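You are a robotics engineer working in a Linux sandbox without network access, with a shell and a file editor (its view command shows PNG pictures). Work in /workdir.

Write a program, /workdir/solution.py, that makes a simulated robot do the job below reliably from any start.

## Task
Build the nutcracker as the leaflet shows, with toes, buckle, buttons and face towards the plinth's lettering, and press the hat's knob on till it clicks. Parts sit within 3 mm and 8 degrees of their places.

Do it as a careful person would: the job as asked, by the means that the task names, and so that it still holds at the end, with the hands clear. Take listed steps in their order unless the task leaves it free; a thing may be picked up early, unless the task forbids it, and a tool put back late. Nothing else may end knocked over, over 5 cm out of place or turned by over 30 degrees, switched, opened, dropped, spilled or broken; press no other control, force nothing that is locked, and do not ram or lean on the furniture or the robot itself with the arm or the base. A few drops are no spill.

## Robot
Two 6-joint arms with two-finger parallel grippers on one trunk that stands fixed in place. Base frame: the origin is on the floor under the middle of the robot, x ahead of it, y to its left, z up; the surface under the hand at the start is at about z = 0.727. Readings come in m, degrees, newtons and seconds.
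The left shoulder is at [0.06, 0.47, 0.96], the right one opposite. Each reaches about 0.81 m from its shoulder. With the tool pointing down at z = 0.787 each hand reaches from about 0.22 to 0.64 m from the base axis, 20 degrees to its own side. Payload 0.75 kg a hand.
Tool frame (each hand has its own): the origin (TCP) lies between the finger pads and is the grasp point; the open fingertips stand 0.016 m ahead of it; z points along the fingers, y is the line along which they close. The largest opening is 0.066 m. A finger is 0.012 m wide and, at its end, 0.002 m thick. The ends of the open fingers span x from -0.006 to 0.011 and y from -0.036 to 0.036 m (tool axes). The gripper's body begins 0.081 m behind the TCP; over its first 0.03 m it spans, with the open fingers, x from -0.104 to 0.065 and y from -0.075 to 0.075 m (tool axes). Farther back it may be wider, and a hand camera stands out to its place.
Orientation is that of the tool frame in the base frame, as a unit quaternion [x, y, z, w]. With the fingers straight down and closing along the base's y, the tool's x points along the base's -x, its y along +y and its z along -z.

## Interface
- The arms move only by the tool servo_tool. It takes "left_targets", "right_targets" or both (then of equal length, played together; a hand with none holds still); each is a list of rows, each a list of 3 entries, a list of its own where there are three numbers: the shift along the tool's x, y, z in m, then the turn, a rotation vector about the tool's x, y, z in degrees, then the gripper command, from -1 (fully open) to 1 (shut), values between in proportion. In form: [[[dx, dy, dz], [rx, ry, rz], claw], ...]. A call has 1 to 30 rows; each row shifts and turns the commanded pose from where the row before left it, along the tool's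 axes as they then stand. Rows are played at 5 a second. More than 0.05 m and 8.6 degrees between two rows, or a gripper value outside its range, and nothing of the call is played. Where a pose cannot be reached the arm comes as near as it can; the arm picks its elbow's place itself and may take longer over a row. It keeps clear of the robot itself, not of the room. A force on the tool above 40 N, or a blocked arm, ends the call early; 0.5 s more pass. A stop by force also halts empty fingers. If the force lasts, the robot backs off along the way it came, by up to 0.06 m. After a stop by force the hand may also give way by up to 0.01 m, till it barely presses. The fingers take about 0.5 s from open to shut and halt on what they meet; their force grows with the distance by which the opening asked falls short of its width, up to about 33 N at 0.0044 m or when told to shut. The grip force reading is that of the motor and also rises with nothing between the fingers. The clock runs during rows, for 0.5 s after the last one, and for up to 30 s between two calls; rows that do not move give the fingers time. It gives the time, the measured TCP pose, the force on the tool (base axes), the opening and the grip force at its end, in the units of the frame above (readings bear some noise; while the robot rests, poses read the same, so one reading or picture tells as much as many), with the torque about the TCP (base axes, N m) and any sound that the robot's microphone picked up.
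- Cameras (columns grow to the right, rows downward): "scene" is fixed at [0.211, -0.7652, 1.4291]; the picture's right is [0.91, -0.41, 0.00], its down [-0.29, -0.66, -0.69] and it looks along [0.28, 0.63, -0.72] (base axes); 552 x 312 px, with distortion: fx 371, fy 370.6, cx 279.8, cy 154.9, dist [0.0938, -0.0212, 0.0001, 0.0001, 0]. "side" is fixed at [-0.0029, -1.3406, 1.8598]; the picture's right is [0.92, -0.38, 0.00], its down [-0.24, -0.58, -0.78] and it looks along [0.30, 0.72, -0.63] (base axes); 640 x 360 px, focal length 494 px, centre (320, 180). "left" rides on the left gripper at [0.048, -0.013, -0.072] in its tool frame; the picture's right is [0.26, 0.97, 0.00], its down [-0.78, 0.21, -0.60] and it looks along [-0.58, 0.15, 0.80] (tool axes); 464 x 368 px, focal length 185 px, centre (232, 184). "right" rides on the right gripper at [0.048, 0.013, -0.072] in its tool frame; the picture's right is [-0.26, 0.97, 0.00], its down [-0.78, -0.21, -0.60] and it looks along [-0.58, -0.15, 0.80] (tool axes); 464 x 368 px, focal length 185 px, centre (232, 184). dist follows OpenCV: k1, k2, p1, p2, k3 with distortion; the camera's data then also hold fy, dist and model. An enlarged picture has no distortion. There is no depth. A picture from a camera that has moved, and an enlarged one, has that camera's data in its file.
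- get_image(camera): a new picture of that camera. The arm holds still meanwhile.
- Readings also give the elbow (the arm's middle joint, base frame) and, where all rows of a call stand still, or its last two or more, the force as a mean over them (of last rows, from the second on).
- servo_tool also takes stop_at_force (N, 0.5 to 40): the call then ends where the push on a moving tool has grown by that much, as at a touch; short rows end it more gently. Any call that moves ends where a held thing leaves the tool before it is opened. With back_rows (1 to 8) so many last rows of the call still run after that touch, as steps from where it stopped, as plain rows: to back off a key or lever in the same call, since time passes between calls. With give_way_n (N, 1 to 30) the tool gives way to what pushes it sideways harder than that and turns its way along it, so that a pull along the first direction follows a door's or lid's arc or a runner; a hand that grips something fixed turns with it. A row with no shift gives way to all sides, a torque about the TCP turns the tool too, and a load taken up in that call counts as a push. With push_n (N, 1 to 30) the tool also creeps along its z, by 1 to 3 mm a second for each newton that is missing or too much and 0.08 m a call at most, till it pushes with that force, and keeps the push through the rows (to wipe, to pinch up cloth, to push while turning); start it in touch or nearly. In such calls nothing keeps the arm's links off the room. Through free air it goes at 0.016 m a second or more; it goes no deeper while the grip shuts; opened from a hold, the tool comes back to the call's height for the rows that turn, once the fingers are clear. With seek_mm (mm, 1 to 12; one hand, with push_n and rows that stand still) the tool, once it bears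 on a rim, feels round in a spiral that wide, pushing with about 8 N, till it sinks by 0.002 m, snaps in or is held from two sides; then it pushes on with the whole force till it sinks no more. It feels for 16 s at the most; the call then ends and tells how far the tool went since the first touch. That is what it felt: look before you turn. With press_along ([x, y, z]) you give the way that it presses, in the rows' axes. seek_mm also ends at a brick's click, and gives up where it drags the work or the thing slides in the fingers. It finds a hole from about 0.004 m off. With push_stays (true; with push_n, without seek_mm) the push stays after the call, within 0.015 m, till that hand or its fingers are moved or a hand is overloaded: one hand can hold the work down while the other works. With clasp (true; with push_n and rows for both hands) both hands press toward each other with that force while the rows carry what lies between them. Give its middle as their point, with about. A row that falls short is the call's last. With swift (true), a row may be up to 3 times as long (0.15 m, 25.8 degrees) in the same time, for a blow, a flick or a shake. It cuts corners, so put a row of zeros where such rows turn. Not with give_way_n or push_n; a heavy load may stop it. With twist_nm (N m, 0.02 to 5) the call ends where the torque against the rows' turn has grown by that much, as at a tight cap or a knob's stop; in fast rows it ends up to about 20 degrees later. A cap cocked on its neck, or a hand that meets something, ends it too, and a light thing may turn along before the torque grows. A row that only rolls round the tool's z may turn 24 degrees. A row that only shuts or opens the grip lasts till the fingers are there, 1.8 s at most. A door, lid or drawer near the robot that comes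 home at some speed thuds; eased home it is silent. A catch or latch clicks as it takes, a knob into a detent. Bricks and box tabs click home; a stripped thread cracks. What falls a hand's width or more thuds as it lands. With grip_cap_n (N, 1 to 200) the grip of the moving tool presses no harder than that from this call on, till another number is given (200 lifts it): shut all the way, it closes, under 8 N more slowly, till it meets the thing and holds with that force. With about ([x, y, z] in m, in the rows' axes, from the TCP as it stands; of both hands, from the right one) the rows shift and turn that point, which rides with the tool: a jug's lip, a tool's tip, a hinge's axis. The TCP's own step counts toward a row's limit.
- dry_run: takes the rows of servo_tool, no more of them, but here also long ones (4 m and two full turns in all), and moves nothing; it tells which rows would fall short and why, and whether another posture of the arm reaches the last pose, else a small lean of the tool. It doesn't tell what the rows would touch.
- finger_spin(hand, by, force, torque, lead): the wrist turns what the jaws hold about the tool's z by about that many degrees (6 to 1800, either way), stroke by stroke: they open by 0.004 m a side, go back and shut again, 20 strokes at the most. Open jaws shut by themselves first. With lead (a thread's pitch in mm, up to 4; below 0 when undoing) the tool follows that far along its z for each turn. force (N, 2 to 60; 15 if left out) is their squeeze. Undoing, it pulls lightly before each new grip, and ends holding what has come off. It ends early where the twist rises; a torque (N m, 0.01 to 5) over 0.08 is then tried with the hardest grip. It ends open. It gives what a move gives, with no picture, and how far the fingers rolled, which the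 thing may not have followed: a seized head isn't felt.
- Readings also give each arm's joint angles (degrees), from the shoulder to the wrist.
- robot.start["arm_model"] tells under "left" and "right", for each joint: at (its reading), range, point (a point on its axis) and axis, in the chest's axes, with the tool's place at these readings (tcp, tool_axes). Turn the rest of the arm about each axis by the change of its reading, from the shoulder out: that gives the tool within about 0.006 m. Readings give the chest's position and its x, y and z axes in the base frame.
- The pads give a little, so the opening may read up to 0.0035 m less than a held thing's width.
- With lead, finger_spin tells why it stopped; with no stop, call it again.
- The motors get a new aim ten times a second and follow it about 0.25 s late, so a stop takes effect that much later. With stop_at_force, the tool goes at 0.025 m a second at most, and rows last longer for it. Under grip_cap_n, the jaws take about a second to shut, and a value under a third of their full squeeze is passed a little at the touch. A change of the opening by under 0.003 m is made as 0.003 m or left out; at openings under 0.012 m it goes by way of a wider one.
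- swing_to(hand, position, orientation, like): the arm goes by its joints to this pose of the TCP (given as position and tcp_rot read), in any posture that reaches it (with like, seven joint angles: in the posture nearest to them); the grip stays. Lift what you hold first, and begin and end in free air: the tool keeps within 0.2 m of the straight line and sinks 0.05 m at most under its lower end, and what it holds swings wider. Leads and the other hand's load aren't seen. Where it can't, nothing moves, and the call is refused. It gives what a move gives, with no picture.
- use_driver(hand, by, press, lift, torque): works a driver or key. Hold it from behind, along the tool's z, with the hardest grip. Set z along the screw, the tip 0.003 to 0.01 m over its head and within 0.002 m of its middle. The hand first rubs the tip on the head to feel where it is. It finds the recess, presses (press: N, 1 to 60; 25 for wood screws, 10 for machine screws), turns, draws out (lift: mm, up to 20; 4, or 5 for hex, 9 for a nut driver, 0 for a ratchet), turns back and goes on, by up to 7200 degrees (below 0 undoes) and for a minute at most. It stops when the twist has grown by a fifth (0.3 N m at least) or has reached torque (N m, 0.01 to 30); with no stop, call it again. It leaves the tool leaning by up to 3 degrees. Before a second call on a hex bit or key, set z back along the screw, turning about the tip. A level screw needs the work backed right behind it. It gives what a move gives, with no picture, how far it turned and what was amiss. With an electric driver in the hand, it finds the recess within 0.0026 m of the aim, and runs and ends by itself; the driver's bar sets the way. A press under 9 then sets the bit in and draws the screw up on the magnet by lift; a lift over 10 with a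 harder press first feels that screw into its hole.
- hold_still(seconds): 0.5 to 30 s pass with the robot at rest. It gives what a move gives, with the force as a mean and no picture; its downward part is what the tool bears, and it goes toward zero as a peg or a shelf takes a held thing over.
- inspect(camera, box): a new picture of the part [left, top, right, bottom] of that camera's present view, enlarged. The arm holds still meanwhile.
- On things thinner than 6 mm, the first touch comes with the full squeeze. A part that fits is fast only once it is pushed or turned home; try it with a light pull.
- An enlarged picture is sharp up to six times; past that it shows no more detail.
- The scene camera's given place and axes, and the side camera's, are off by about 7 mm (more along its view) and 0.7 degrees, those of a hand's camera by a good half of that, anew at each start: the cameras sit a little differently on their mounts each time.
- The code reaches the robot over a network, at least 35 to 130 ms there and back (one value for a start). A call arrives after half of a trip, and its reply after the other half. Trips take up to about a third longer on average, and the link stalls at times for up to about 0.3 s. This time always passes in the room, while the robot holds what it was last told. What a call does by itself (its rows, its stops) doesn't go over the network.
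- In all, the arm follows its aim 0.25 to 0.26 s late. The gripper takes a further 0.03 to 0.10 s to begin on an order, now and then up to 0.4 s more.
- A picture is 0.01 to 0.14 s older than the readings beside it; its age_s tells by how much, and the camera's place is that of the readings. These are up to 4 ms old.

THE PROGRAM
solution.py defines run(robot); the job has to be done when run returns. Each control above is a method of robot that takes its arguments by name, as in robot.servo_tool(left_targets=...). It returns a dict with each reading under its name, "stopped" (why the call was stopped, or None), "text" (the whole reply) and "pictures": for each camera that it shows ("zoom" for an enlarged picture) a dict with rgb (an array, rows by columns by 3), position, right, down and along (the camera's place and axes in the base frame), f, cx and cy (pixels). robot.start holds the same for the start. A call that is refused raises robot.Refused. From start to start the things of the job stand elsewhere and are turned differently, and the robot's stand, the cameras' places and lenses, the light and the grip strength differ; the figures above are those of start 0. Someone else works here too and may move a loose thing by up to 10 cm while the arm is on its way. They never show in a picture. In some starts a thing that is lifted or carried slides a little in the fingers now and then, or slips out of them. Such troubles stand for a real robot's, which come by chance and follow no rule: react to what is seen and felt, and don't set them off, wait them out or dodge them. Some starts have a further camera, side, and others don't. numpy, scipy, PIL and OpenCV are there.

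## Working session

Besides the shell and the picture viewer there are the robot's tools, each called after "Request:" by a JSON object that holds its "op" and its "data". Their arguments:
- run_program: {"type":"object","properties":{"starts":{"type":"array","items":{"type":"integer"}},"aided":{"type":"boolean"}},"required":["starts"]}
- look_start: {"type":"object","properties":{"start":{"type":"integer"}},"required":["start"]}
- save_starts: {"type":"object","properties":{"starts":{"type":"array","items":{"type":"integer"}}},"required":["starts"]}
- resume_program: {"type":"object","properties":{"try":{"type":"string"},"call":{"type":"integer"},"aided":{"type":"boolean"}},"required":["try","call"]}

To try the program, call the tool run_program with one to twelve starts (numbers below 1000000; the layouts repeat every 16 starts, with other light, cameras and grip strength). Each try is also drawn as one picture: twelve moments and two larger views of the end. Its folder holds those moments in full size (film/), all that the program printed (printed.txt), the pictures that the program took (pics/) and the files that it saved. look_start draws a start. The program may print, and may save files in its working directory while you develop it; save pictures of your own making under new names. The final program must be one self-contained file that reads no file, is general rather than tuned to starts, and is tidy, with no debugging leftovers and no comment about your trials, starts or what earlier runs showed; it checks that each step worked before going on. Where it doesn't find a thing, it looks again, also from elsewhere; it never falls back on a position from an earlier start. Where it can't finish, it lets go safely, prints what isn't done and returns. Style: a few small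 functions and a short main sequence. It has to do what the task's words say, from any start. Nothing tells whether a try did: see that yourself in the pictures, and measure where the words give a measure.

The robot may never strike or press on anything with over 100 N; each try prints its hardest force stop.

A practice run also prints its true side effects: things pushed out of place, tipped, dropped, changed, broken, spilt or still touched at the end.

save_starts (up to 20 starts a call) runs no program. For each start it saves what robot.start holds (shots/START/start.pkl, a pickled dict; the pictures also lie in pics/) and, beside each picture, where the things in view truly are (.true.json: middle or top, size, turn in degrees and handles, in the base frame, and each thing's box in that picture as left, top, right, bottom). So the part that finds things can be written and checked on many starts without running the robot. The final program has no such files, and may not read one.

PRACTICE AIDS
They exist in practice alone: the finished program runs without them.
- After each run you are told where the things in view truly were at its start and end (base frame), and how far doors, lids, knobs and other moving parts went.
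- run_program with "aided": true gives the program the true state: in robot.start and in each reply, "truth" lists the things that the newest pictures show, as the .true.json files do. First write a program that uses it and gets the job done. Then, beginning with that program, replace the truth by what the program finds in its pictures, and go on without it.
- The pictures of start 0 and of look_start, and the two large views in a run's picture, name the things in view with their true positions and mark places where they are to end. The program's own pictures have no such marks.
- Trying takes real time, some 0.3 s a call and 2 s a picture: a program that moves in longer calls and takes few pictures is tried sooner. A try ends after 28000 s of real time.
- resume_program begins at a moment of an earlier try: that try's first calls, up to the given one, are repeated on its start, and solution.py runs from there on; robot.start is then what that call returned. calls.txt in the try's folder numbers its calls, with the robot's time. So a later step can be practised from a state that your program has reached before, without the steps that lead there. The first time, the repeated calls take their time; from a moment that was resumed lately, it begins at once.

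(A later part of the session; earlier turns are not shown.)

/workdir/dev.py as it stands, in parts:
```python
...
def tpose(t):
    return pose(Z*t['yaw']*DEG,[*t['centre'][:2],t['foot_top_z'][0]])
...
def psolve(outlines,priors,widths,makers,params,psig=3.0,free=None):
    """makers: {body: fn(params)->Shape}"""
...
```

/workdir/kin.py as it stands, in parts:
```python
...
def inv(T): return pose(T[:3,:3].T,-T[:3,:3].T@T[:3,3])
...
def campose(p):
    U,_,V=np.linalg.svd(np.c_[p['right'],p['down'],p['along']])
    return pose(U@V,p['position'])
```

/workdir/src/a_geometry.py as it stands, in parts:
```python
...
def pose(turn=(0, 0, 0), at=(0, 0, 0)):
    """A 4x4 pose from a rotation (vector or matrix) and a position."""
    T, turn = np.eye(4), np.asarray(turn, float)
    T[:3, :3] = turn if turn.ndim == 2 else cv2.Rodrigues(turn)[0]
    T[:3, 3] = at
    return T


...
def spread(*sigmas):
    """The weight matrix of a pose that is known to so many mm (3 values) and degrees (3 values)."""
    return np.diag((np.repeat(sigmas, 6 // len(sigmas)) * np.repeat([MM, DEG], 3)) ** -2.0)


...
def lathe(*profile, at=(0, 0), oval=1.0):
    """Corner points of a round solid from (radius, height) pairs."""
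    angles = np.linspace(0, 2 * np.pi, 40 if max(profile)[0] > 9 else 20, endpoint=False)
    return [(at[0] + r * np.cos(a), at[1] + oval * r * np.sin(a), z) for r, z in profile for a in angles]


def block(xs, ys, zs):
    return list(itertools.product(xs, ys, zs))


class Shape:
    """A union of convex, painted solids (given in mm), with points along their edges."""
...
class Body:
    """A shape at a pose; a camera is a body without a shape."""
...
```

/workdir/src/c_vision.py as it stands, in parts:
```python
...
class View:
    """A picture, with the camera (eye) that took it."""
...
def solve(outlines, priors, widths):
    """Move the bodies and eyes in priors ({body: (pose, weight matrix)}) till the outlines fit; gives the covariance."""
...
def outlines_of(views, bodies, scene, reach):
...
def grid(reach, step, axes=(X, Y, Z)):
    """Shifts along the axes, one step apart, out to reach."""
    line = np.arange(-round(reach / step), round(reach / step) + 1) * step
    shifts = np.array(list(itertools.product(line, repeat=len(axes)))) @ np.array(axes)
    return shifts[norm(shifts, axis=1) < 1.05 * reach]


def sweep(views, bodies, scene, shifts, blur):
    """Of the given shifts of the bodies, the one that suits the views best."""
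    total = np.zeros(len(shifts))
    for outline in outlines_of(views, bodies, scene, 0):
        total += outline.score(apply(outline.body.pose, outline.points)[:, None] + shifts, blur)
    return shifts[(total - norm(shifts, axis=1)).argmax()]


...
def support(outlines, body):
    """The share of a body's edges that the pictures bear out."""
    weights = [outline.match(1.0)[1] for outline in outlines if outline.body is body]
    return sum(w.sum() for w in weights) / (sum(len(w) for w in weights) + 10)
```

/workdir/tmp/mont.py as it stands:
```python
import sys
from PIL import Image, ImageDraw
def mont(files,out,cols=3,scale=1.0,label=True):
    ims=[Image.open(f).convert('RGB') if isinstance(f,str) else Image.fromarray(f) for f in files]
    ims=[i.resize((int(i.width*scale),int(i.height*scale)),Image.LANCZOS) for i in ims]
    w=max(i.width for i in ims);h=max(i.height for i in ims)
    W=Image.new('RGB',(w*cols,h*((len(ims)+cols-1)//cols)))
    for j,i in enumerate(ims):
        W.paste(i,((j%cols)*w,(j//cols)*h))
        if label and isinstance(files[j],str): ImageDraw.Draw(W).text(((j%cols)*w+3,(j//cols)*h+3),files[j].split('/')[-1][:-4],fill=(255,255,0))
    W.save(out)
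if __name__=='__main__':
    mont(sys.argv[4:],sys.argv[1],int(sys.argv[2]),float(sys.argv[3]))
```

View /workdir/tmp/a.png

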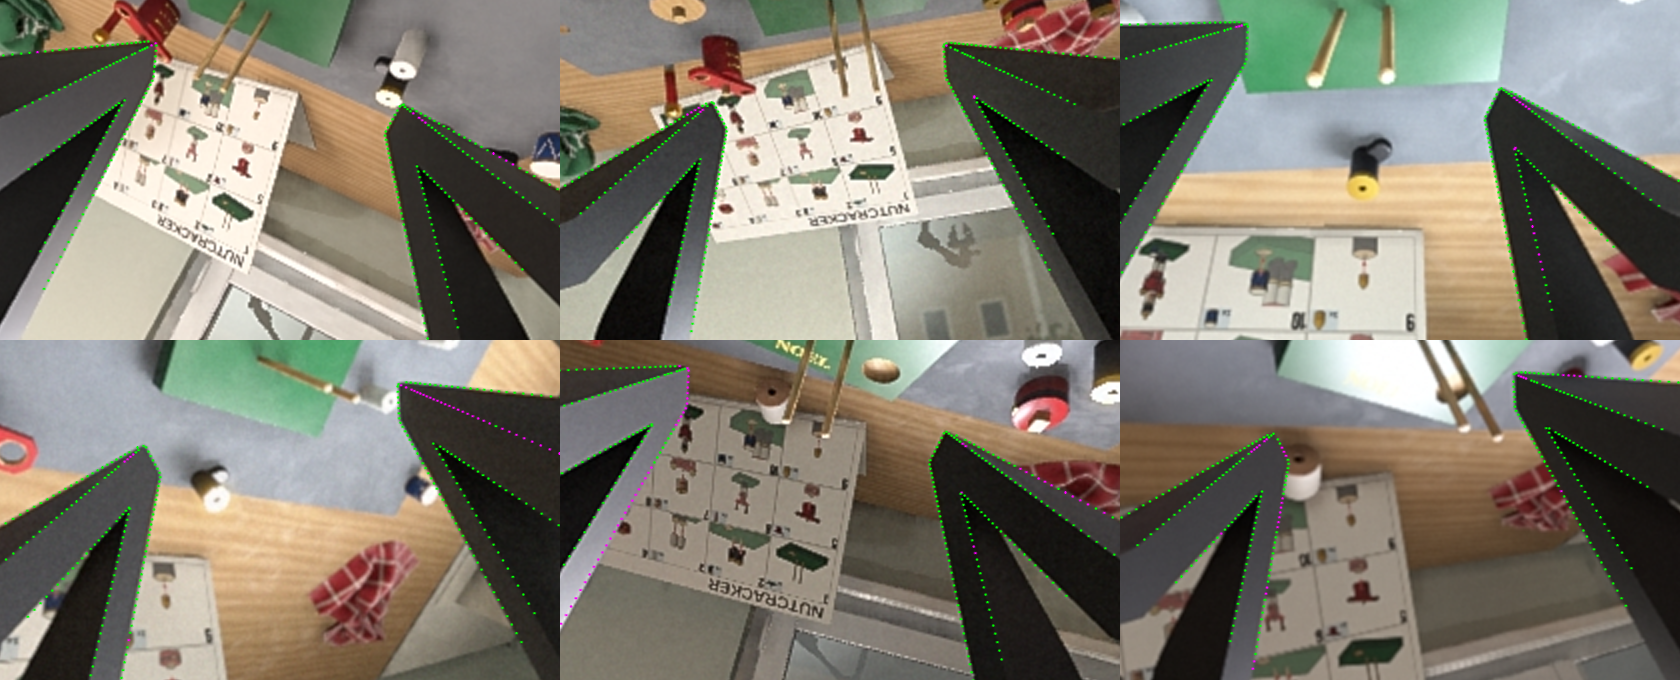

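```bash
cd /workdir; cat > pm.py <<'E'
from dev import *
P=dict(pl_dx=13,pl_dy=10,pl_r=3,pl_c=1,pl_h=125,pl_rx=57,pl_ry=-25,pl_rr=17,pl_t=25,
 bo_r=11.5,bo_cr=12.5,bo_cz=35,bo_h=42,bo_hr=3.4,bo_tr=9,bo_ty=-17.5,bo_th=14,
 le_r=11.25,le_h=40,le_c=0.8,le_hr=3.4,
 sk_a=28.7,sk_b=19.7,sk_h=25,sk_z0=15,sk_z1=22,sk_bw=6,sk_by=22,sk_b0=14,sk_b1=23,sk_tx=10,sk_ty=6,sk_th=35,
 ch_a=27,ch_b=19,ch_h=47,ch_t=55,ch_x=52,ch_y=12,ch_c=6,ch_hx=40,ch_hr=7.5,ch_rr=8.7,ch_pr=5,ch_ph=67,
 ar_r=7,ar_cr=11,ar_z0=63,ar_z1=73,ar_h=78,ar_tr=7,ar_w=8,ar_g=12,
 he_r=21,he_h=42,he_pr=5,he_ph=52,he_nz=22,he_ny=27,he_f0=3,he_f1=39,he_hr=5.4,
 ha_r=22,ha_br=24,ha_bz=3,ha_h=40,ha_tr=20,ha_g0=6,ha_g1=11,ha_pr=3,ha_ph=49,ha_c=2,
 dr_r=16,dr_z0=4,dr_z1=31,dr_z2=35,dr_h=36,dr_tr=15.5,
 kn_r0=7,kn_z1=3,kn_r1=7.8,kn_z2=11,kn_r2=8,kn_z3=17,kn_r3=6,kn_r4=1,kn_h=23,kn_hr=3)
if os.path.exists('P.pkl'): P.update(pickle.load(open('P.pkl','rb')))
def peg(r,z0,z1,c=1,at=(0,0)): return ('wood',lathe((r,z0),(r,z1-c),(r-c,z1),at=at))
def disc(paint,r,z0,z1,**k): return (paint,lathe((r,z0),(r,z1),**k))
M=dict(
plinth=lambda p:Shape(2,('green',block((-85,85),(-60,60),(0,p['pl_t']))),*[peg(p['pl_r'],p['pl_t'],p['pl_h'],p['pl_c'],(s*p['pl_dx'],p['pl_dy'])) for s in (1,-1)],disc('wood',p['pl_rr'],20,p['pl_t']+.02,at=(p['pl_rx'],p['pl_ry']))),
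board=lambda p:Shape(5,('grey',block((-330,330),(-150,150),(0,12)))),
boot=lambda p:Shape(1,disc('black',p['bo_r'],0,p['bo_cz']+1),disc('gold',p['bo_cr'],p['bo_cz'],p['bo_h']),disc('hole',p['bo_hr'],-.02,p['bo_h']+.02),
   ('black',sum((lathe((p['bo_tr']-1,0),(p['bo_tr'],2),(p['bo_tr'],p['bo_th']-3),(p['bo_tr']-1,p['bo_th']-1),(p['bo_tr']-3,p['bo_th']),at=(0,y)) for y in (0,p['bo_ty'])),[]))),
leg=lambda p:Shape(1,('white',lathe((p['le_r']-p['le_c'],0),(p['le_r'],p['le_c']),(p['le_r'],p['le_h']-p['le_c']),(p['le_r']-p['le_c'],p['le_h']))),disc('hole',p['le_hr'],-.02,p['le_h']+.02)),
skirt=lambda p:Shape(1,disc('red',p['sk_a'],0,p['sk_h'],oval=p['sk_b']/p['sk_a']),disc('black',p['sk_a']+.3,p['sk_z0'],p['sk_z1'],oval=(p['sk_b']+.3)/(p['sk_a']+.3)),
   ('gold',block((-p['sk_bw'],p['sk_bw']),(-p['sk_by'],-15),(p['sk_b0'],p['sk_b1']))),('wood',block((-p['sk_tx'],p['sk_tx']),(-p['sk_ty'],p['sk_ty']),(p['sk_h'],p['sk_th'])))),
chest=lambda p:Shape(1,disc('red',p['ch_a'],0,p['ch_h'],oval=p['ch_b']/p['ch_a']),
   ('red',block((-p['ch_x'],p['ch_x']),(p['ch_c']-p['ch_y'],p['ch_y']-p['ch_c']),(p['ch_h'],p['ch_t']))+block((p['ch_c']-p['ch_x'],p['ch_x']-p['ch_c']),(-p['ch_y'],p['ch_y']),(p['ch_h'],p['ch_t']))),
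   *[disc('wood',p['ch_rr'],p['ch_h']+1,p['ch_t']+.02,at=(s*p['ch_hx'],0)) for s in (1,-1)],*[disc('none',p['ch_hr'],p['ch_h']-.02,p['ch_t']+.04,at=(s*p['ch_hx'],0)) for s in (1,-1)],peg(p['ch_pr'],p['ch_t'],p['ch_ph'])),
arm=lambda p:Shape(1,disc('white',p['ar_r'],0,p['ar_w']),disc('gold',p['ar_r'],p['ar_w'],p['ar_g']),disc('red',p['ar_r'],p['ar_g'],p['ar_z0']),('gold',lathe((p['ar_cr'],p['ar_z0']),(p['ar_cr'],p['ar_z1']),(p['ar_tr'],p['ar_h'])))),
head=lambda p:Shape(1,disc('white',p['he_r'],0,p['he_h']),disc('wood',p['he_r']-.1,-.02,p['he_h']+.02),peg(p['he_pr'],p['he_h'],p['he_ph']),disc('hole',p['he_hr'],-.04,5),
   ('skin',[(x,y,z) for x,y,z in lathe((p['he_r']+.1,p['he_f0']),(p['he_r']+.1,p['he_f1'])) if y<-11]),('skin',[(x,-z,y+p['he_nz']) for x,y,z in lathe((3,20),(1.7,p['he_ny']))])),
hat=lambda p:Shape(1,('black',lathe((p['ha_r'],1),(p['ha_r'],p['ha_h']-p['ha_c']),(p['ha_tr'],p['ha_h']))),disc('black',p['ha_br'],0,p['ha_bz']),disc('gold',p['ha_r']+.2,p['ha_g0'],p['ha_g1']),disc('wood',p['ha_tr'],30,p['ha_h']+.02),peg(p['ha_pr'],p['ha_h'],p['ha_ph'])),
drum=lambda p:Shape(1,disc('gold',p['dr_r'],0,p['dr_z0']),disc('blue',p['dr_r']-.3,2,33),disc('gold',p['dr_r'],p['dr_z1'],p['dr_z2']),disc('white',p['dr_tr'],33,p['dr_h'])),
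knob=lambda p:Shape(0.8,('gold',lathe((p['kn_r0'],0),(p['kn_r1'],3),(p['kn_r2'],p['kn_z2']),(p['kn_r3'],17),(p['kn_r4'],p['kn_h']))),disc('hole',p['kn_hr'],-.02,5)))
def finger(s):
    f=lambda pts:[(x,s*y,z) for x,y,z in pts]
    return Shape(1.5,('black',f(block((1,11),(0,1.5),(16,))+block((-18.8,21.5),(5.6,26),(-38,)))),('black',f([(x,(16-z)/54*5.6+d,z) for x,z in ((4.7,-1.6),(-8.4,-37.5),(11.6,-37.5)) for d in (-0.02,1)])))
def root(s): return Shape(9,('black',[(20+12*np.cos(a),s*y,-51.5+12*np.sin(a)) for a in np.arange(12)*np.pi/6 for y in (5,27)]+block((-18,23),(s*4,s*25),(-37,))+block((-27,),(s*5,s*27),(-55,-75))))
FS=[(finger(1),1),(finger(-1),-1),(root(1),1),(root(-1),-1)]
def fingers(T,w): return [Body(S,T@pose(at=s*Y*w/2)) for S,s in FS]
E
cat > tmp/ba.py <<'E'
from pm import *
mounts=pickle.load(open('tmp/mounts.pkl','rb'))
S={k:f(P) for k,f in M.items()}
runs={};makers={};priors={}
old=pickle.load(open('tmp/ba.pkl','rb')) if os.path.exists('tmp/ba.pkl') else None
for st in (0,9,14):
    D=pickle.load(open(f'runs/008_start{st}/log.pkl','rb')); B=[]
    for t in D['truth']:
        n=t['name'].split()[-1]
        if n not in M: continue
        T=tpose(t)@pose(at=-S[n].middle*[1,1,0]); b=Body(S[n],T,n); b.t=t; B.append(b); makers[b]=M[n]
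    pl=[b for b in B if b.name=='plinth'][0]; bo=[b for b in B if b.name=='board'][0]
    table=Body(Shape(1000,('table',block((150,1000),(-1500,1000),(-10,0)))),pose(at=Z*bo.pose[2,3]))
    shots=[]
    for e in D['log']:
        eye=Body(None,kin.campose(e['pics'][0])); eye.read=eye.pose.copy(); eye.e=e; eye.views=[View(p,eye) for p in e['pics']]; shots.append(eye)
    runs[st]=(B,shots,table,pl,bo)
def scene(st,eye,all=True):
    B,shots,table,pl,bo=runs[st]; s=eye.e['cam']
    return [b for b in B if all or not b.t['tilt']]+[table]+(fingers(eye.pose@inv(mounts[f'{st}{s}']),eye.e['r'][s+'_grip_width']) if 'r' in eye.e else [])
for st,(B,shots,table,pl,bo) in runs.items():
    if old:
        for b,T in zip(B+shots,old[st]): b.pose=T
        continue
    up=[b for b in B if not b.t['tilt']]
    for eye in shots:
        eye.pose[:3,3]-=sweep(eye.views[:1],up,scene(st,eye,0),grid(36*MM,3*MM,eye.pose[:3,:2].T),3*MM)
        for v,r in ((eye.views[:1],8),(eye.views,1.5)):
            O,C=fit(v,up,scene(st,eye,0),{eye:(eye.read,spread(10,3))},r*MM)
    for b in B:
        if b.t['tilt']:
            V=[(e.views[1],scene(st,e)) for e in shots if e.e.get('thing')==b.t]; best=[]
            for a in np.arange(0,360,20):
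              for r in (np.arange(0,360,30) if b.name=='head' else [0]):
                b.pose=pose(Z*a*DEG,b.t['centre'])@pose(X*90*DEG)@pose(Z*r*DEG)@pose(at=-b.shape.middle); T=b.pose
                for reach in (3*MM,1*MM):
                    O=sum((outlines_of([v],[b],sc,reach) for v,sc in V),[]); solve(O,{b:(T,spread(3,10))},reach*np.geomspace(1,.3,5))
                best.append((support(O,b),b.pose))
            k,b.pose=max(best,key=lambda x:x[0]); print(st,b.name,k)
if __name__=='__main__':
  for reach in map(float,sys.argv[1:]):
    O=[];priors={}
    for st,(B,shots,table,pl,bo) in runs.items():
        for b in B:
            T=b.pose.copy()
            if b.t['tilt']: priors[b]=(T,spread(3,5)); continue
            T[:3,:3]=pose(Z*np.arctan2(T[1,0],T[0,0]))[:3,:3]; T[2,3]=bo.t['foot_top_z'][0]+(0 if b.name in('board','arm') else 0.012)
            priors[b]=(T,spread(*((0.003,0.003,0.001,0.001,0.001,0.003) if b is pl else (3,3,0.001,0.001,0.001,3))))
        for eye in shots:
            priors[eye]=(eye.read,spread(10,3)); O+=outlines_of(eye.views[1:],B,scene(st,eye),reach*MM)+outlines_of(eye.views[:1],[pl,bo],scene(st,eye),reach*MM)
    sg=psolve(O,priors,reach*MM*np.geomspace(1,.3,5),makers,P,psig=0.5)
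    print(reach,{n:round(np.mean([support(O,b) for b in makers if b.name==n]).item(),2) for n in M})
  print(' '.join(f'{k}={v:.2f}' for k,v in P.items()))
  pickle.dump(P,open('P.pkl','wb')); pickle.dump({st:[b.pose for b in r[0]+r[1]] for st,r in runs.items()},open('tmp/ba.pkl','wb'))
E
rm -f P.pkl tmp/ba.pkl; time ./py tmp/ba.py 2 1.5 1 0.7
```

```text
0 knob 0.43220544186960813
9 knob 0.525691440762465
14 leg 0.21398178831176973
14 head 0.2825855895394168
14 drum 0.4433447533355335
14 knob 0.5382489950658589
2.0 {'plinth': 0.67, 'board': 0.79, 'boot': 0.55, 'leg': 0.57, 'skirt': 0.73, 'chest': 0.7, 'arm': 0.73, 'head': 0.51, 'hat': 0.61, 'drum': 0.45, 'knob': 0.65}
1.5 {'plinth': 0.71, 'board': 0.8, 'boot': 0.56, 'leg': 0.56, 'skirt': 0.69, 'chest': 0.71, 'arm': 0.73, 'head': 0.56, 'hat': 0.62, 'drum': 0.48, 'knob': 0.69}
1.0 {'plinth': 0.72, 'board': 0.8, 'boot': 0.57, 'leg': 0.58, 'skirt': 0.7, 'chest': 0.71, 'arm': 0.74, 'head': 0.57, 'hat': 0.62, 'drum': 0.46, 'knob': 0.72}
0.7 {'plinth': 0.72, 'board': 0.8, 'boot': 0.57, 'leg': 0.58, 'skirt': 0.7, 'chest': 0.71, 'arm': 0.74, 'head': 0.57, 'hat': 0.63, 'drum': 0.47, 'knob': 0.73}
pl_dx=14.04 pl_dy=10.04 pl_r=2.94 pl_c=-0.07 pl_h=123.83 pl_rx=55.18 pl_ry=-25.00 pl_rr=17.14 pl_t=29.53 bo_r=11.73 bo_cr=12.52 bo_cz=36.08 bo_h=41.68 bo_hr=3.10 bo_tr=8.75 bo_ty=-18.33 bo_th=12.66 le_r=11.60 le_h=39.71 le_c=0.89 le_hr=3.10 sk_a=28.83 sk_b=20.83 sk_h=23.30 sk_z0=14.56 sk_z1=23.51 sk_bw=6.01 sk_by=22.26 sk_b0=14.08 sk_b1=22.58 sk_tx=9.88 sk_ty=5.86 sk_th=34.36 ch_a=25.76 ch_b=19.80 ch_h=46.83 ch_t=54.57 ch_x=51.88 ch_y=12.73 ch_c=6.31 ch_hx=39.05 ch_hr=7.68 ch_rr=8.71 ch_pr=5.00 ch_ph=66.72 ar_r=7.38 ar_cr=11.00 ar_z0=61.83 ar_z1=73.77 ar_h=77.90 ar_tr=7.07 ar_w=11.59 ar_g=16.49 he_r=21.08 he_h=40.88 he_pr=4.81 he_ph=51.31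 he_nz=23.42 he_ny=27.45 he_f0=8.60 he_f1=40.79 he_hr=5.04 ha_r=21.95 ha_br=23.89 ha_bz=3.30 ha_h=40.72 ha_tr=20.12 ha_g0=6.78 ha_g1=12.01 ha_pr=2.96 ha_ph=48.58 ha_c=2.09 dr_r=15.90 dr_z0=3.47 dr_z1=30.56 dr_z2=34.65 dr_h=35.55 dr_tr=15.50 kn_r0=7.72 kn_z1=3.00 kn_r1=7.94 kn_z2=13.02 kn_r2=7.92 kn_z3=17.00 kn_r3=6.18 kn_r4=2.00 kn_h=22.34 kn_hr=2.94
real	1m32.282s
user	1m29.710s
sys	0m2.942s
```

```bash
cd /workdir && ls && ls src tmp runs && wc -l *.py src/*.py tmp/*.py
```

```text
P.pkl
__pycache__
dev.py
gather.py
kin.py
pics
pm.py
py
runs
shots
solution.py
src
start0
tmp
truth.pkl
runs:
002_start2
003_start0
004_start0
005_start0
006_start0
008_start0
008_start14
008_start9
009_start0

src:
a_geometry.py
c_vision.py

tmp:
a.png
b.png
ba.pkl
ba.py
c.png
fing.py
mont.py
mounts.pkl
sc0.png
sc1.png
t1.py
t2.py
tr.py
truths.txt
   56 dev.py
   63 gather.py
   35 kin.py
   37 pm.py
   56 solution.py
  126 src/a_geometry.py
  160 src/c_vision.py
   54 tmp/ba.py
   29 tmp/fing.py
   13 tmp/mont.py
   11 tmp/t1.py
    3 tmp/t2.py
   15 tmp/tr.py
  658 total
```

```bash
cd /workdir && cat kin.py && cat src/a_geometry.py
```

```text
import numpy as np
from scipy.spatial.transform import Rotation as Rot
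def rot(v): return Rot.from_rotvec(v).as_matrix()
def pose(R=np.eye(3),p=(0,0,0)):
    T=np.eye(4);T[:3,:3]=R;T[:3,3]=p;return T
def inv(T): return pose(T[:3,:3].T,-T[:3,:3].T@T[:3,3])
def Rx(a): return rot([a,0,0])
def Ry(a): return rot([0,a,0])
def Rz(a): return rot([0,0,a])
def fk(side,q):
    s=1 if side=='left' else -1
    T=pose(Rz(-s*q[0])@Ry(q[1]),[0.06,0.47*s,0.96])@pose(Ry(q[2]-np.pi/2),[0.05955,0,0.3])@pose(Rx(-s*q[3])@Ry(q[4])@Rx(-s*q[5]),[0.3,0,0])@pose(Ry(np.pi/2),[0.1997,0,0])
    return T
def rd(r,side): return pose(Rot.from_quat(r[side+'_tcp_rot']).as_matrix(),r[side+'_position'])
def jq(r,side): return np.radians(np.array(r[side+'_joint angles'])[[0,1,3,4,5,6]])
def rows(A,B,claw=-1,step=0.03,ang=6):
    w=Rot.from_matrix(A[:3,:3].T@B[:3,:3]).as_rotvec(); d=B[:3,3]-A[:3,3]
    n=int(max(1,np.ceil(np.linalg.norm(d)/step),np.ceil(np.degrees(np.linalg.norm(w))/ang)))
    return [[((A[:3,:3]@rot(w*i/n)).T@d/n).tolist(),np.degrees(w/n).tolist(),claw] for i in range(n)]
def diff(A,B): return np.r_[(B[:3,3]-A[:3,3])*1000,np.degrees(Rot.from_matrix(B[:3,:3]@A[:3,:3].T).as_rotvec())]
np.set_printoptions(precision=2,suppress=True,linewidth=200)
def ik(side,T,near=None):
    s=1 if side=='left' else -1
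    W=T[:3,3]-0.1997*T[:3,2]-[0.06,0.47*s,0.96]
    a=np.arctan2(W[1],W[0]); r=np.hypot(W[0],W[1]); d=np.hypot(r,W[2]); L=np.hypot(0.05955,0.3); o=np.arctan2(0.05955,0.3)
    c=(L*L+d*d-0.09)/(2*L*d)
    if abs(c)>1: return None
    q2=np.arctan2(r,W[2])-np.arccos(c)-o
    q3=np.pi-np.arccos((L*L+0.09-d*d)/(0.6*L))+o
    M=(Rz(a)@Ry(q2+q3-np.pi/2)).T@T[:3,:3]@Ry(-np.pi/2)
    b=np.arccos(np.clip(M[0,0],-1,1)); u=np.arctan2(M[1,0],-M[2,0]); v=np.arctan2(M[0,1],M[0,2])
    return np.array([-s*a,q2,q3,-s*u,b,-s*v])
def campose(p):
    U,_,V=np.linalg.svd(np.c_[p['right'],p['down'],p['along']])
    return pose(U@V,p['position'])
import itertools

import cv2
import numpy as np
from scipy.spatial import ConvexHull
from scipy.spatial.transform import Rotation

MM, DEG = 0.001, np.pi / 180
X, Y, Z = np.eye(3)
norm = np.linalg.norm


# ---------------------------------------------------------------- poses

def pose(turn=(0, 0, 0), at=(0, 0, 0)):
    """A 4x4 pose from a rotation (vector or matrix) and a position."""
    T, turn = np.eye(4), np.asarray(turn, float)
    T[:3, :3] = turn if turn.ndim == 2 else cv2.Rodrigues(turn)[0]
    T[:3, 3] = at
    return T


def inv(T):
    return np.linalg.inv(T)


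def apply(T, points):
    return np.asarray(points) @ T[:3, :3].T + T[:3, 3]


def unit(v):
    return v / (norm(v, axis=-1, keepdims=True) + 1e-12)


def moved(T, step):
    """T shifted by step[:3] and turned about its own origin by step[3:]."""
    return pose(pose(step[3:])[:3, :3] @ T[:3, :3], T[:3, 3] + step[:3])


def offset(A, B):
    """The step that moves pose A to pose B."""
    return np.r_[B[:3, 3] - A[:3, 3], Rotation.from_matrix(B[:3, :3] @ A[:3, :3].T).as_rotvec()]


def spread(*sigmas):
    """The weight matrix of a pose that is known to so many mm (3 values) and degrees (3 values)."""
    return np.diag((np.repeat(sigmas, 6 // len(sigmas)) * np.repeat([MM, DEG], 3)) ** -2.0)


# ---------------------------------------------------------------- shapes

PAINTS = dict(none=(150, 130, 110), table=(185, 140, 95), grey=(120, 122, 128), green=(50, 115, 65),
              black=(35, 35, 37), gold=(185, 140, 45), white=(215, 212, 205), red=(170, 35, 35),
              wood=(215, 170, 120), blue=(45, 80, 160), skin=(205, 140, 105), hole=(55, 42, 32))
PAINT = {name: i for i, name in enumerate(PAINTS)}


def lathe(*profile, at=(0, 0), oval=1.0):
    """Corner points of a round solid from (radius, height) pairs."""
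    angles = np.linspace(0, 2 * np.pi, 40 if max(profile)[0] > 9 else 20, endpoint=False)
    return [(at[0] + r * np.cos(a), at[1] + oval * r * np.sin(a), z) for r, z in profile for a in angles]


def block(xs, ys, zs):
    return list(itertools.product(xs, ys, zs))


class Shape:
    """A union of convex, painted solids (given in mm), with points along their edges."""

    def __init__(self, spacing, *solids):
        self.solids, self.corners, edges = [], [], []
        for paint, points in solids:
            hull = ConvexHull(np.array(points) * MM)
            self.solids.append((PAINT[paint], np.unique(hull.equations.round(7), axis=0)))
            self.corners.append(hull.points)
            edges += self.edge_points(hull, spacing * MM)
        self.points, self.tangents, self.left, self.right = np.array(edges).transpose(1, 0, 2)
        self.sharp = (self.left * self.right).sum(1) < np.cos(25 * DEG)
        self.corners = np.vstack(self.corners)
        self.middle = (self.corners.min(0) + self.corners.max(0)) / 2
        self.radius = norm(self.corners - self.middle, axis=1).max()

    @staticmethod
    def edge_points(hull, spacing):
        for face, (corners, neighbours) in enumerate(zip(hull.simplices, hull.neighbors)):
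            for k, other in enumerate(neighbours):
                left, right = hull.equations[[face, other], :3]
                if other > face and left @ right < 0.99999:
                    a, b = hull.points[np.delete(corners, k)]
                    count = int(norm(b - a) / spacing + 0.8)
                    for i in range(count):
                        yield a + (b - a) * (i + 0.5) / count, unit(b - a), left, right


class Body:
    """A shape at a pose; a camera is a body without a shape."""

    def __init__(self, shape, T, name=''):
        self.shape, self.pose, self.name = shape, T, name

    @property
    def middle(self):
        return apply(self.pose, self.shape.middle)


def cast(bodies, origin, rays):
    """For each ray: 1 / depth, paint and index of the body that it meets first."""
    near, paint, which = np.zeros(len(rays)), np.zeros(len(rays), int), np.full(len(rays), -1)
    directions = unit(rays)
    for index, body in enumerate(bodies):
        to = body.middle - origin
        reach = to @ to - body.shape.radius ** 2
        chosen = np.flatnonzero(directions @ to > (np.sqrt(reach) if reach > 0 else -np.inf))
        if not len(chosen):
            continue
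        start = np.r_[(origin - body.pose[:3, 3]) @ body.pose[:3, :3], 1]
        local = (rays[chosen] @ body.pose[:3, :3]).T.astype(np.float32)
        for colour, planes in body.shape.solids:
            height = planes @ start + 1e-12
            if height.max() > 0:
                scaled = (planes[:, :3] / -height[:, None]).astype(np.float32)
                enter, leave = (scaled[height > 0] @ local).min(0), (scaled[height < 0] @ local).max(0)
                hit = (enter > leave) & (enter > near[chosen])
                near[chosen[hit]], paint[chosen[hit]], which[chosen[hit]] = enter[hit], colour, index
    return near, paint, which
```

```bash
cd /workdir && cat src/c_vision.py && cat dev.py
```

```text
# ---------------------------------------------------------------- measuring poses in pictures

TONES = np.array([[0.3, 0.5, 0.2], [1.0, -1.0, 0.0], [0.4, 0.4, -0.8]], np.float32)


def tones(rgb):
    """Lightness, redness and yellowness on a log scale, on which shade changes little but the first."""
    return np.log(np.asarray(rgb, np.float32) + 40) @ TONES.T


PAINT_TONES = tones(list(PAINTS.values()))


class View:
    """A picture, with the camera (eye) that took it."""

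    def __init__(self, picture, eye):
        self.rgb, self.eye, self.f = picture['rgb'], eye, picture['f']
        self.centre = np.array([picture['cx'], picture['cy']]) - 0.5
        self.size = np.array(self.rgb.shape[1::-1])
        self.smooth = cv2.GaussianBlur(self.rgb.astype(np.float32), (0, 0), 0.7)

    def project(self, points):
        local = (points - self.eye.pose[:3, 3]) @ self.eye.pose[:3, :3]
        depth = np.maximum(local[..., 2:], 1e-4)
        return self.f * local[..., :2] / depth + self.centre, depth[..., 0]

    def rays(self, pixels):
        return np.c_[(pixels - self.centre) / self.f, np.ones(len(pixels))] @ self.eye.pose[:3, :3].T

    def cast(self, bodies, pixels):
        return cast(bodies, self.eye.pose[:3, 3], self.rays(pixels))

    def sample(self, pixels):
        return cv2.remap(self.smooth, pixels.astype(np.float32), None, cv2.INTER_LINEAR, None, cv2.BORDER_REPLICATE)


class Outline:
    """The edges of a body that a view should show, and the steps in colour found across each of them."""

    def __init__(self, view, body, scene):
        self.view, self.body, shape = view, body, body.shape
        sight = apply(inv(body.pose), view.eye.pose[:3, 3]) - shape.points
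        left, right = (shape.left * sight).sum(1) > 0, (shape.right * sight).sum(1) > 0
        pixels, depth = view.project(apply(body.pose, shape.points))
        inside = ((pixels > 3) & (pixels < view.size - 4)).all(1)
        index = np.flatnonzero(inside & ((left != right) | (shape.sharp & left)))
        index = index[np.unique((pixels[index] // 2) @ [1, 1000], return_index=True)[1]]
        pixels, depth = pixels[index], depth[index]
        along = unit(view.project(apply(body.pose, shape.points[index] + 1e-4 * shape.tangents[index]))[0] - pixels)
        across = along[:, ::-1] * [1, -1]
        sides = view.cast(scene, np.vstack([pixels - 0.4 * across, pixels + 0.4 * across]))
        near, paint, _ = (side.reshape(2, -1) for side in sides)
        seen = near.min(0) * (depth * (1 - 1 / view.f) - 0.1 * MM) < 1
        self.index, self.along, self.across, self.paint = index[seen], along[seen], across[seen], paint[:, seen]
        self.points = shape.points[self.index]

    def search(self, reach):
        """Rate every place within reach (pixels) across each edge point as the place of that edge."""
        self.start = self.view.project(apply(self.body.pose, self.points))[0]
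        steps = np.arange(-reach - 2, reach + 3)
        line = self.start[:, None] + steps[:, None] * self.across[:, None]
        colours = sum(self.view.sample(line + k * self.along[:, None]) for k in (-1.2, 0, 1.2)) / 3
        strength = norm(colours[:, 2:] - colours[:, :-2], axis=2)
        before, here, after = strength[:, :-2], strength[:, 1:-1], strength[:, 2:]
        self.places = steps[2:-2] + np.clip(0.5 * (after - before) / (np.abs(2 * here - before - after) + 1e-6), -1, 1)
        tone = tones(colours)
        self.merit = ((here >= before) & (here > after)) * self.rate(tone[:, 4:] - tone[:, :-4])

    def rate(self, change):
        """How well steps in tone across the edge points suit the paints on their two sides, from 0 to 1."""
        wanted = PAINT_TONES[self.paint[1]] - PAINT_TONES[self.paint[0]]
        wanted[:, 0] *= np.where(np.abs(wanted[:, 0]) > 0.6, 0.6, 0.1)
        agreement = (change * wanted[:, None]).sum(2) / (norm(wanted, axis=1)[:, None] ** 2 + 0.01)
        trust = np.clip(norm(wanted, axis=1)[:, None] / 0.2, 0, 0.9) * (self.paint > 0).all(0)[:, None]
        contrast = norm(change, axis=2) ** 2
        return contrast / (contrast + 0.08 ** 2) * (1 - trust + trust * np.clip(3 * agreement, 0, 1))

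    def score(self, world, blur):
        """How well the edges suit the picture, blurred by that length, at each of many placings (point, placing)."""
        step = max(1.0, blur * self.scale)
        tone = tones(cv2.GaussianBlur(self.view.smooth, (0, 0), step / 2))
        pixels = self.view.project(world)[0]
        sides = [cv2.remap(tone, (pixels + k * step * self.across[:, None]).astype(np.float32), None,
                           cv2.INTER_LINEAR, None, cv2.BORDER_REPLICATE) for k in (-1, 1)]
        return self.rate(0.4 * (sides[1] - sides[0])).sum(0)

    def match(self, width):
        """Miss (pixels), weight, position and the miss's slope for each point at the present poses."""
        world = apply(self.body.pose, self.points)
        pixels, depth = self.view.project(world)
        misses = self.places - ((pixels - self.start) * self.across).sum(1)[:, None]
        rating = self.merit * np.exp(-0.5 * (misses / width) ** 2)
        best = np.arange(len(world)), rating.argmax(1)
        slope = np.c_[self.view.f * self.across, -((pixels - self.view.centre) * self.across).sum(1)]
        return misses[best], rating[best], world, (slope / depth[:, None]) @ self.view.eye.pose[:3, :3].T


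def solve(outlines, priors, widths):
    """Move the bodies and eyes in priors ({body: (pose, weight matrix)}) till the outlines fit; gives the covariance."""
    slot = {body: slice(6 * i, 6 * i + 6) for i, body in enumerate(priors)}
    for width in widths:
        H, g = np.zeros((6 * len(slot),) * 2), np.zeros(6 * len(slot))
        for body, (T, weight) in priors.items():
            H[slot[body], slot[body]], g[slot[body]] = weight, weight @ offset(body.pose, T)
        for outline in outlines:
            pixels = max(0.8, width * outline.scale)
            miss, weight, world, slope = outline.match(pixels)
            J = np.zeros((len(miss), len(g)))
            for body, sign in ((outline.body, 1), (outline.view.eye, -1)):
                if body in slot:
                    J[:, slot[body]] = sign * np.c_[slope, np.cross(world - body.pose[:3, 3], slope)]
            weighted = J.T * weight / pixels ** 2
            H, g = H + weighted @ J, g + weighted @ miss
        step = np.linalg.solve(H, g)
        for body in priors:
            body.pose = moved(body.pose, step[slot[body]])
    return inv(H)


def outlines_of(views, bodies, scene, reach):
    outlines = [Outline(view, body, scene) for view in views for body in bodies]
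    outlines = [outline for outline in outlines if len(outline.points) > 3]
    for outline in outlines:
        outline.scale = outline.view.f / np.median(outline.view.project(apply(outline.body.pose, outline.points))[1])
        outline.search(int(np.clip(2 * reach * outline.scale, 3, 60)))
    return outlines


def grid(reach, step, axes=(X, Y, Z)):
    """Shifts along the axes, one step apart, out to reach."""
    line = np.arange(-round(reach / step), round(reach / step) + 1) * step
    shifts = np.array(list(itertools.product(line, repeat=len(axes)))) @ np.array(axes)
    return shifts[norm(shifts, axis=1) < 1.05 * reach]


def sweep(views, bodies, scene, shifts, blur):
    """Of the given shifts of the bodies, the one that suits the views best."""
    total = np.zeros(len(shifts))
    for outline in outlines_of(views, bodies, scene, 0):
        total += outline.score(apply(outline.body.pose, outline.points)[:, None] + shifts, blur)
    return shifts[(total - norm(shifts, axis=1)).argmax()]


def fit(views, bodies, scene, priors, reach):
    """Fit the bodies' edges to the views, from poses that are off by up to about reach."""
    while True:
        outlines = outlines_of(views, bodies, scene, reach)
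        covariance = solve(outlines, priors, reach * np.geomspace(1, 0.25, 6))
        if reach < 0.6 * MM:
            return outlines, covariance
        reach /= 3


def support(outlines, body):
    """The share of a body's edges that the pictures bear out."""
    weights = [outline.match(1.0)[1] for outline in outlines if outline.body is body]
    return sum(w.sum() for w in weights) / (sum(len(w) for w in weights) + 10)
import pickle,sys,glob,time,os
os.environ['OPENBLAS_NUM_THREADS']='1'
sys.path.insert(0,'/workdir/tmp')
from mont import mont
import kin
for f in sorted(glob.glob('/workdir/src/[a-y]_*.py')): exec(compile(open(f).read(),f,'exec'))
def draw(view,outlines=None,scale=1,bodies=None,scene=None):
    im=cv2.resize(view.rgb,None,fx=scale,fy=scale,interpolation=cv2.INTER_CUBIC)
    if outlines is None: outlines=outlines_of([view],bodies,scene or bodies,0.0005)
    for o in outlines:
        if o.view is view:
            px=view.project(apply(o.body.pose,o.points))[0]; w=o.match(1.0)[1]
            for p,k in zip(px,w):
                cv2.circle(im,tuple((((p+.5)*scale-.5)*16).astype(int).tolist()),10,(0,255,0) if k>0.3 else (255,0,255),-1,cv2.LINE_AA,4)
    return im
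def tpose(t):
    return pose(Z*t['yaw']*DEG,[*t['centre'][:2],t['foot_top_z'][0]])
from scipy.spatial import cKDTree
def psolve(outlines,priors,widths,makers,params,psig=3.0,free=None):
    """makers: {body: fn(params)->Shape}"""
    names=[k for k in params if free is None or k in free]
    cache={}
    def dshape(fn):
        if fn not in cache:
            class Spy(dict):
                used=set()
                def __getitem__(s,k): s.used.add(k); return dict.__getitem__(s,k)
            sp=Spy(params); sp.used=set(); S=fn(sp); d={}
            for k in names:
                if k in sp.used:
                    S2=fn({**params,k:params[k]+0.003}); dist,j=cKDTree(np.c_[S2.points,1e-3*(S2.left+S2.right)]).query(np.c_[S.points,1e-3*(S.left+S.right)])
                    d[k]=(S2.points[j]-S.points)/0.003*(dist<2e-5)[:,None]
            cache[fn]=d
        return cache[fn]
    slot={b:np.arange(6*i,6*i+6) for i,b in enumerate(priors)}; n0=6*len(slot); N=n0+len(names); tot=np.zeros(len(names))
    for width in widths:
        H=np.zeros((N,N));g=np.zeros(N)
        for b,(T,W) in priors.items(): H[np.ix_(slot[b],slot[b])]=W; g[slot[b]]=W@offset(b.pose,T)
        H[n0:,n0:]=np.eye(len(names))/psig**2; g[n0:]=-tot/psig**2
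        for o in outlines:
            px=max(0.8,width*o.scale); miss,w,world,slope=o.match(px); J=[];I=[]
            for b,sg in ((o.body,1),(o.view.eye,-1)):
                if b in slot: J.append(sg*np.c_[slope,np.cross(world-b.pose[:3,3],slope)]); I+=list(slot[b])
            if o.body in makers:
                for k,d in dshape(makers[o.body]).items(): J.append(((slope@o.body.pose[:3,:3])*d[o.index]).sum(1)[:,None]); I.append(n0+names.index(k))
            if not J: continue
            J=np.hstack(J); A=J.T*w/px**2; H[np.ix_(I,I)]+=A@J; g[I]+=A@miss
        st=np.linalg.solve(H,g); tot+=st[n0:]
        for b in priors: b.pose=moved(b.pose,st[slot[b]])
        for o in outlines:
            if o.body in makers:
                for k,d in dshape(makers[o.body]).items(): o.points=o.points+d[o.index]*st[n0+names.index(k)]
    for k,t in zip(names,tot): params[k]+=t
    S={fn:fn(params) for fn in set(makers.values())}
    for b,fn in makers.items(): b.shape=S[fn]
    return dict(zip(names,np.sqrt(np.diag(inv(H))[n0:])))
```

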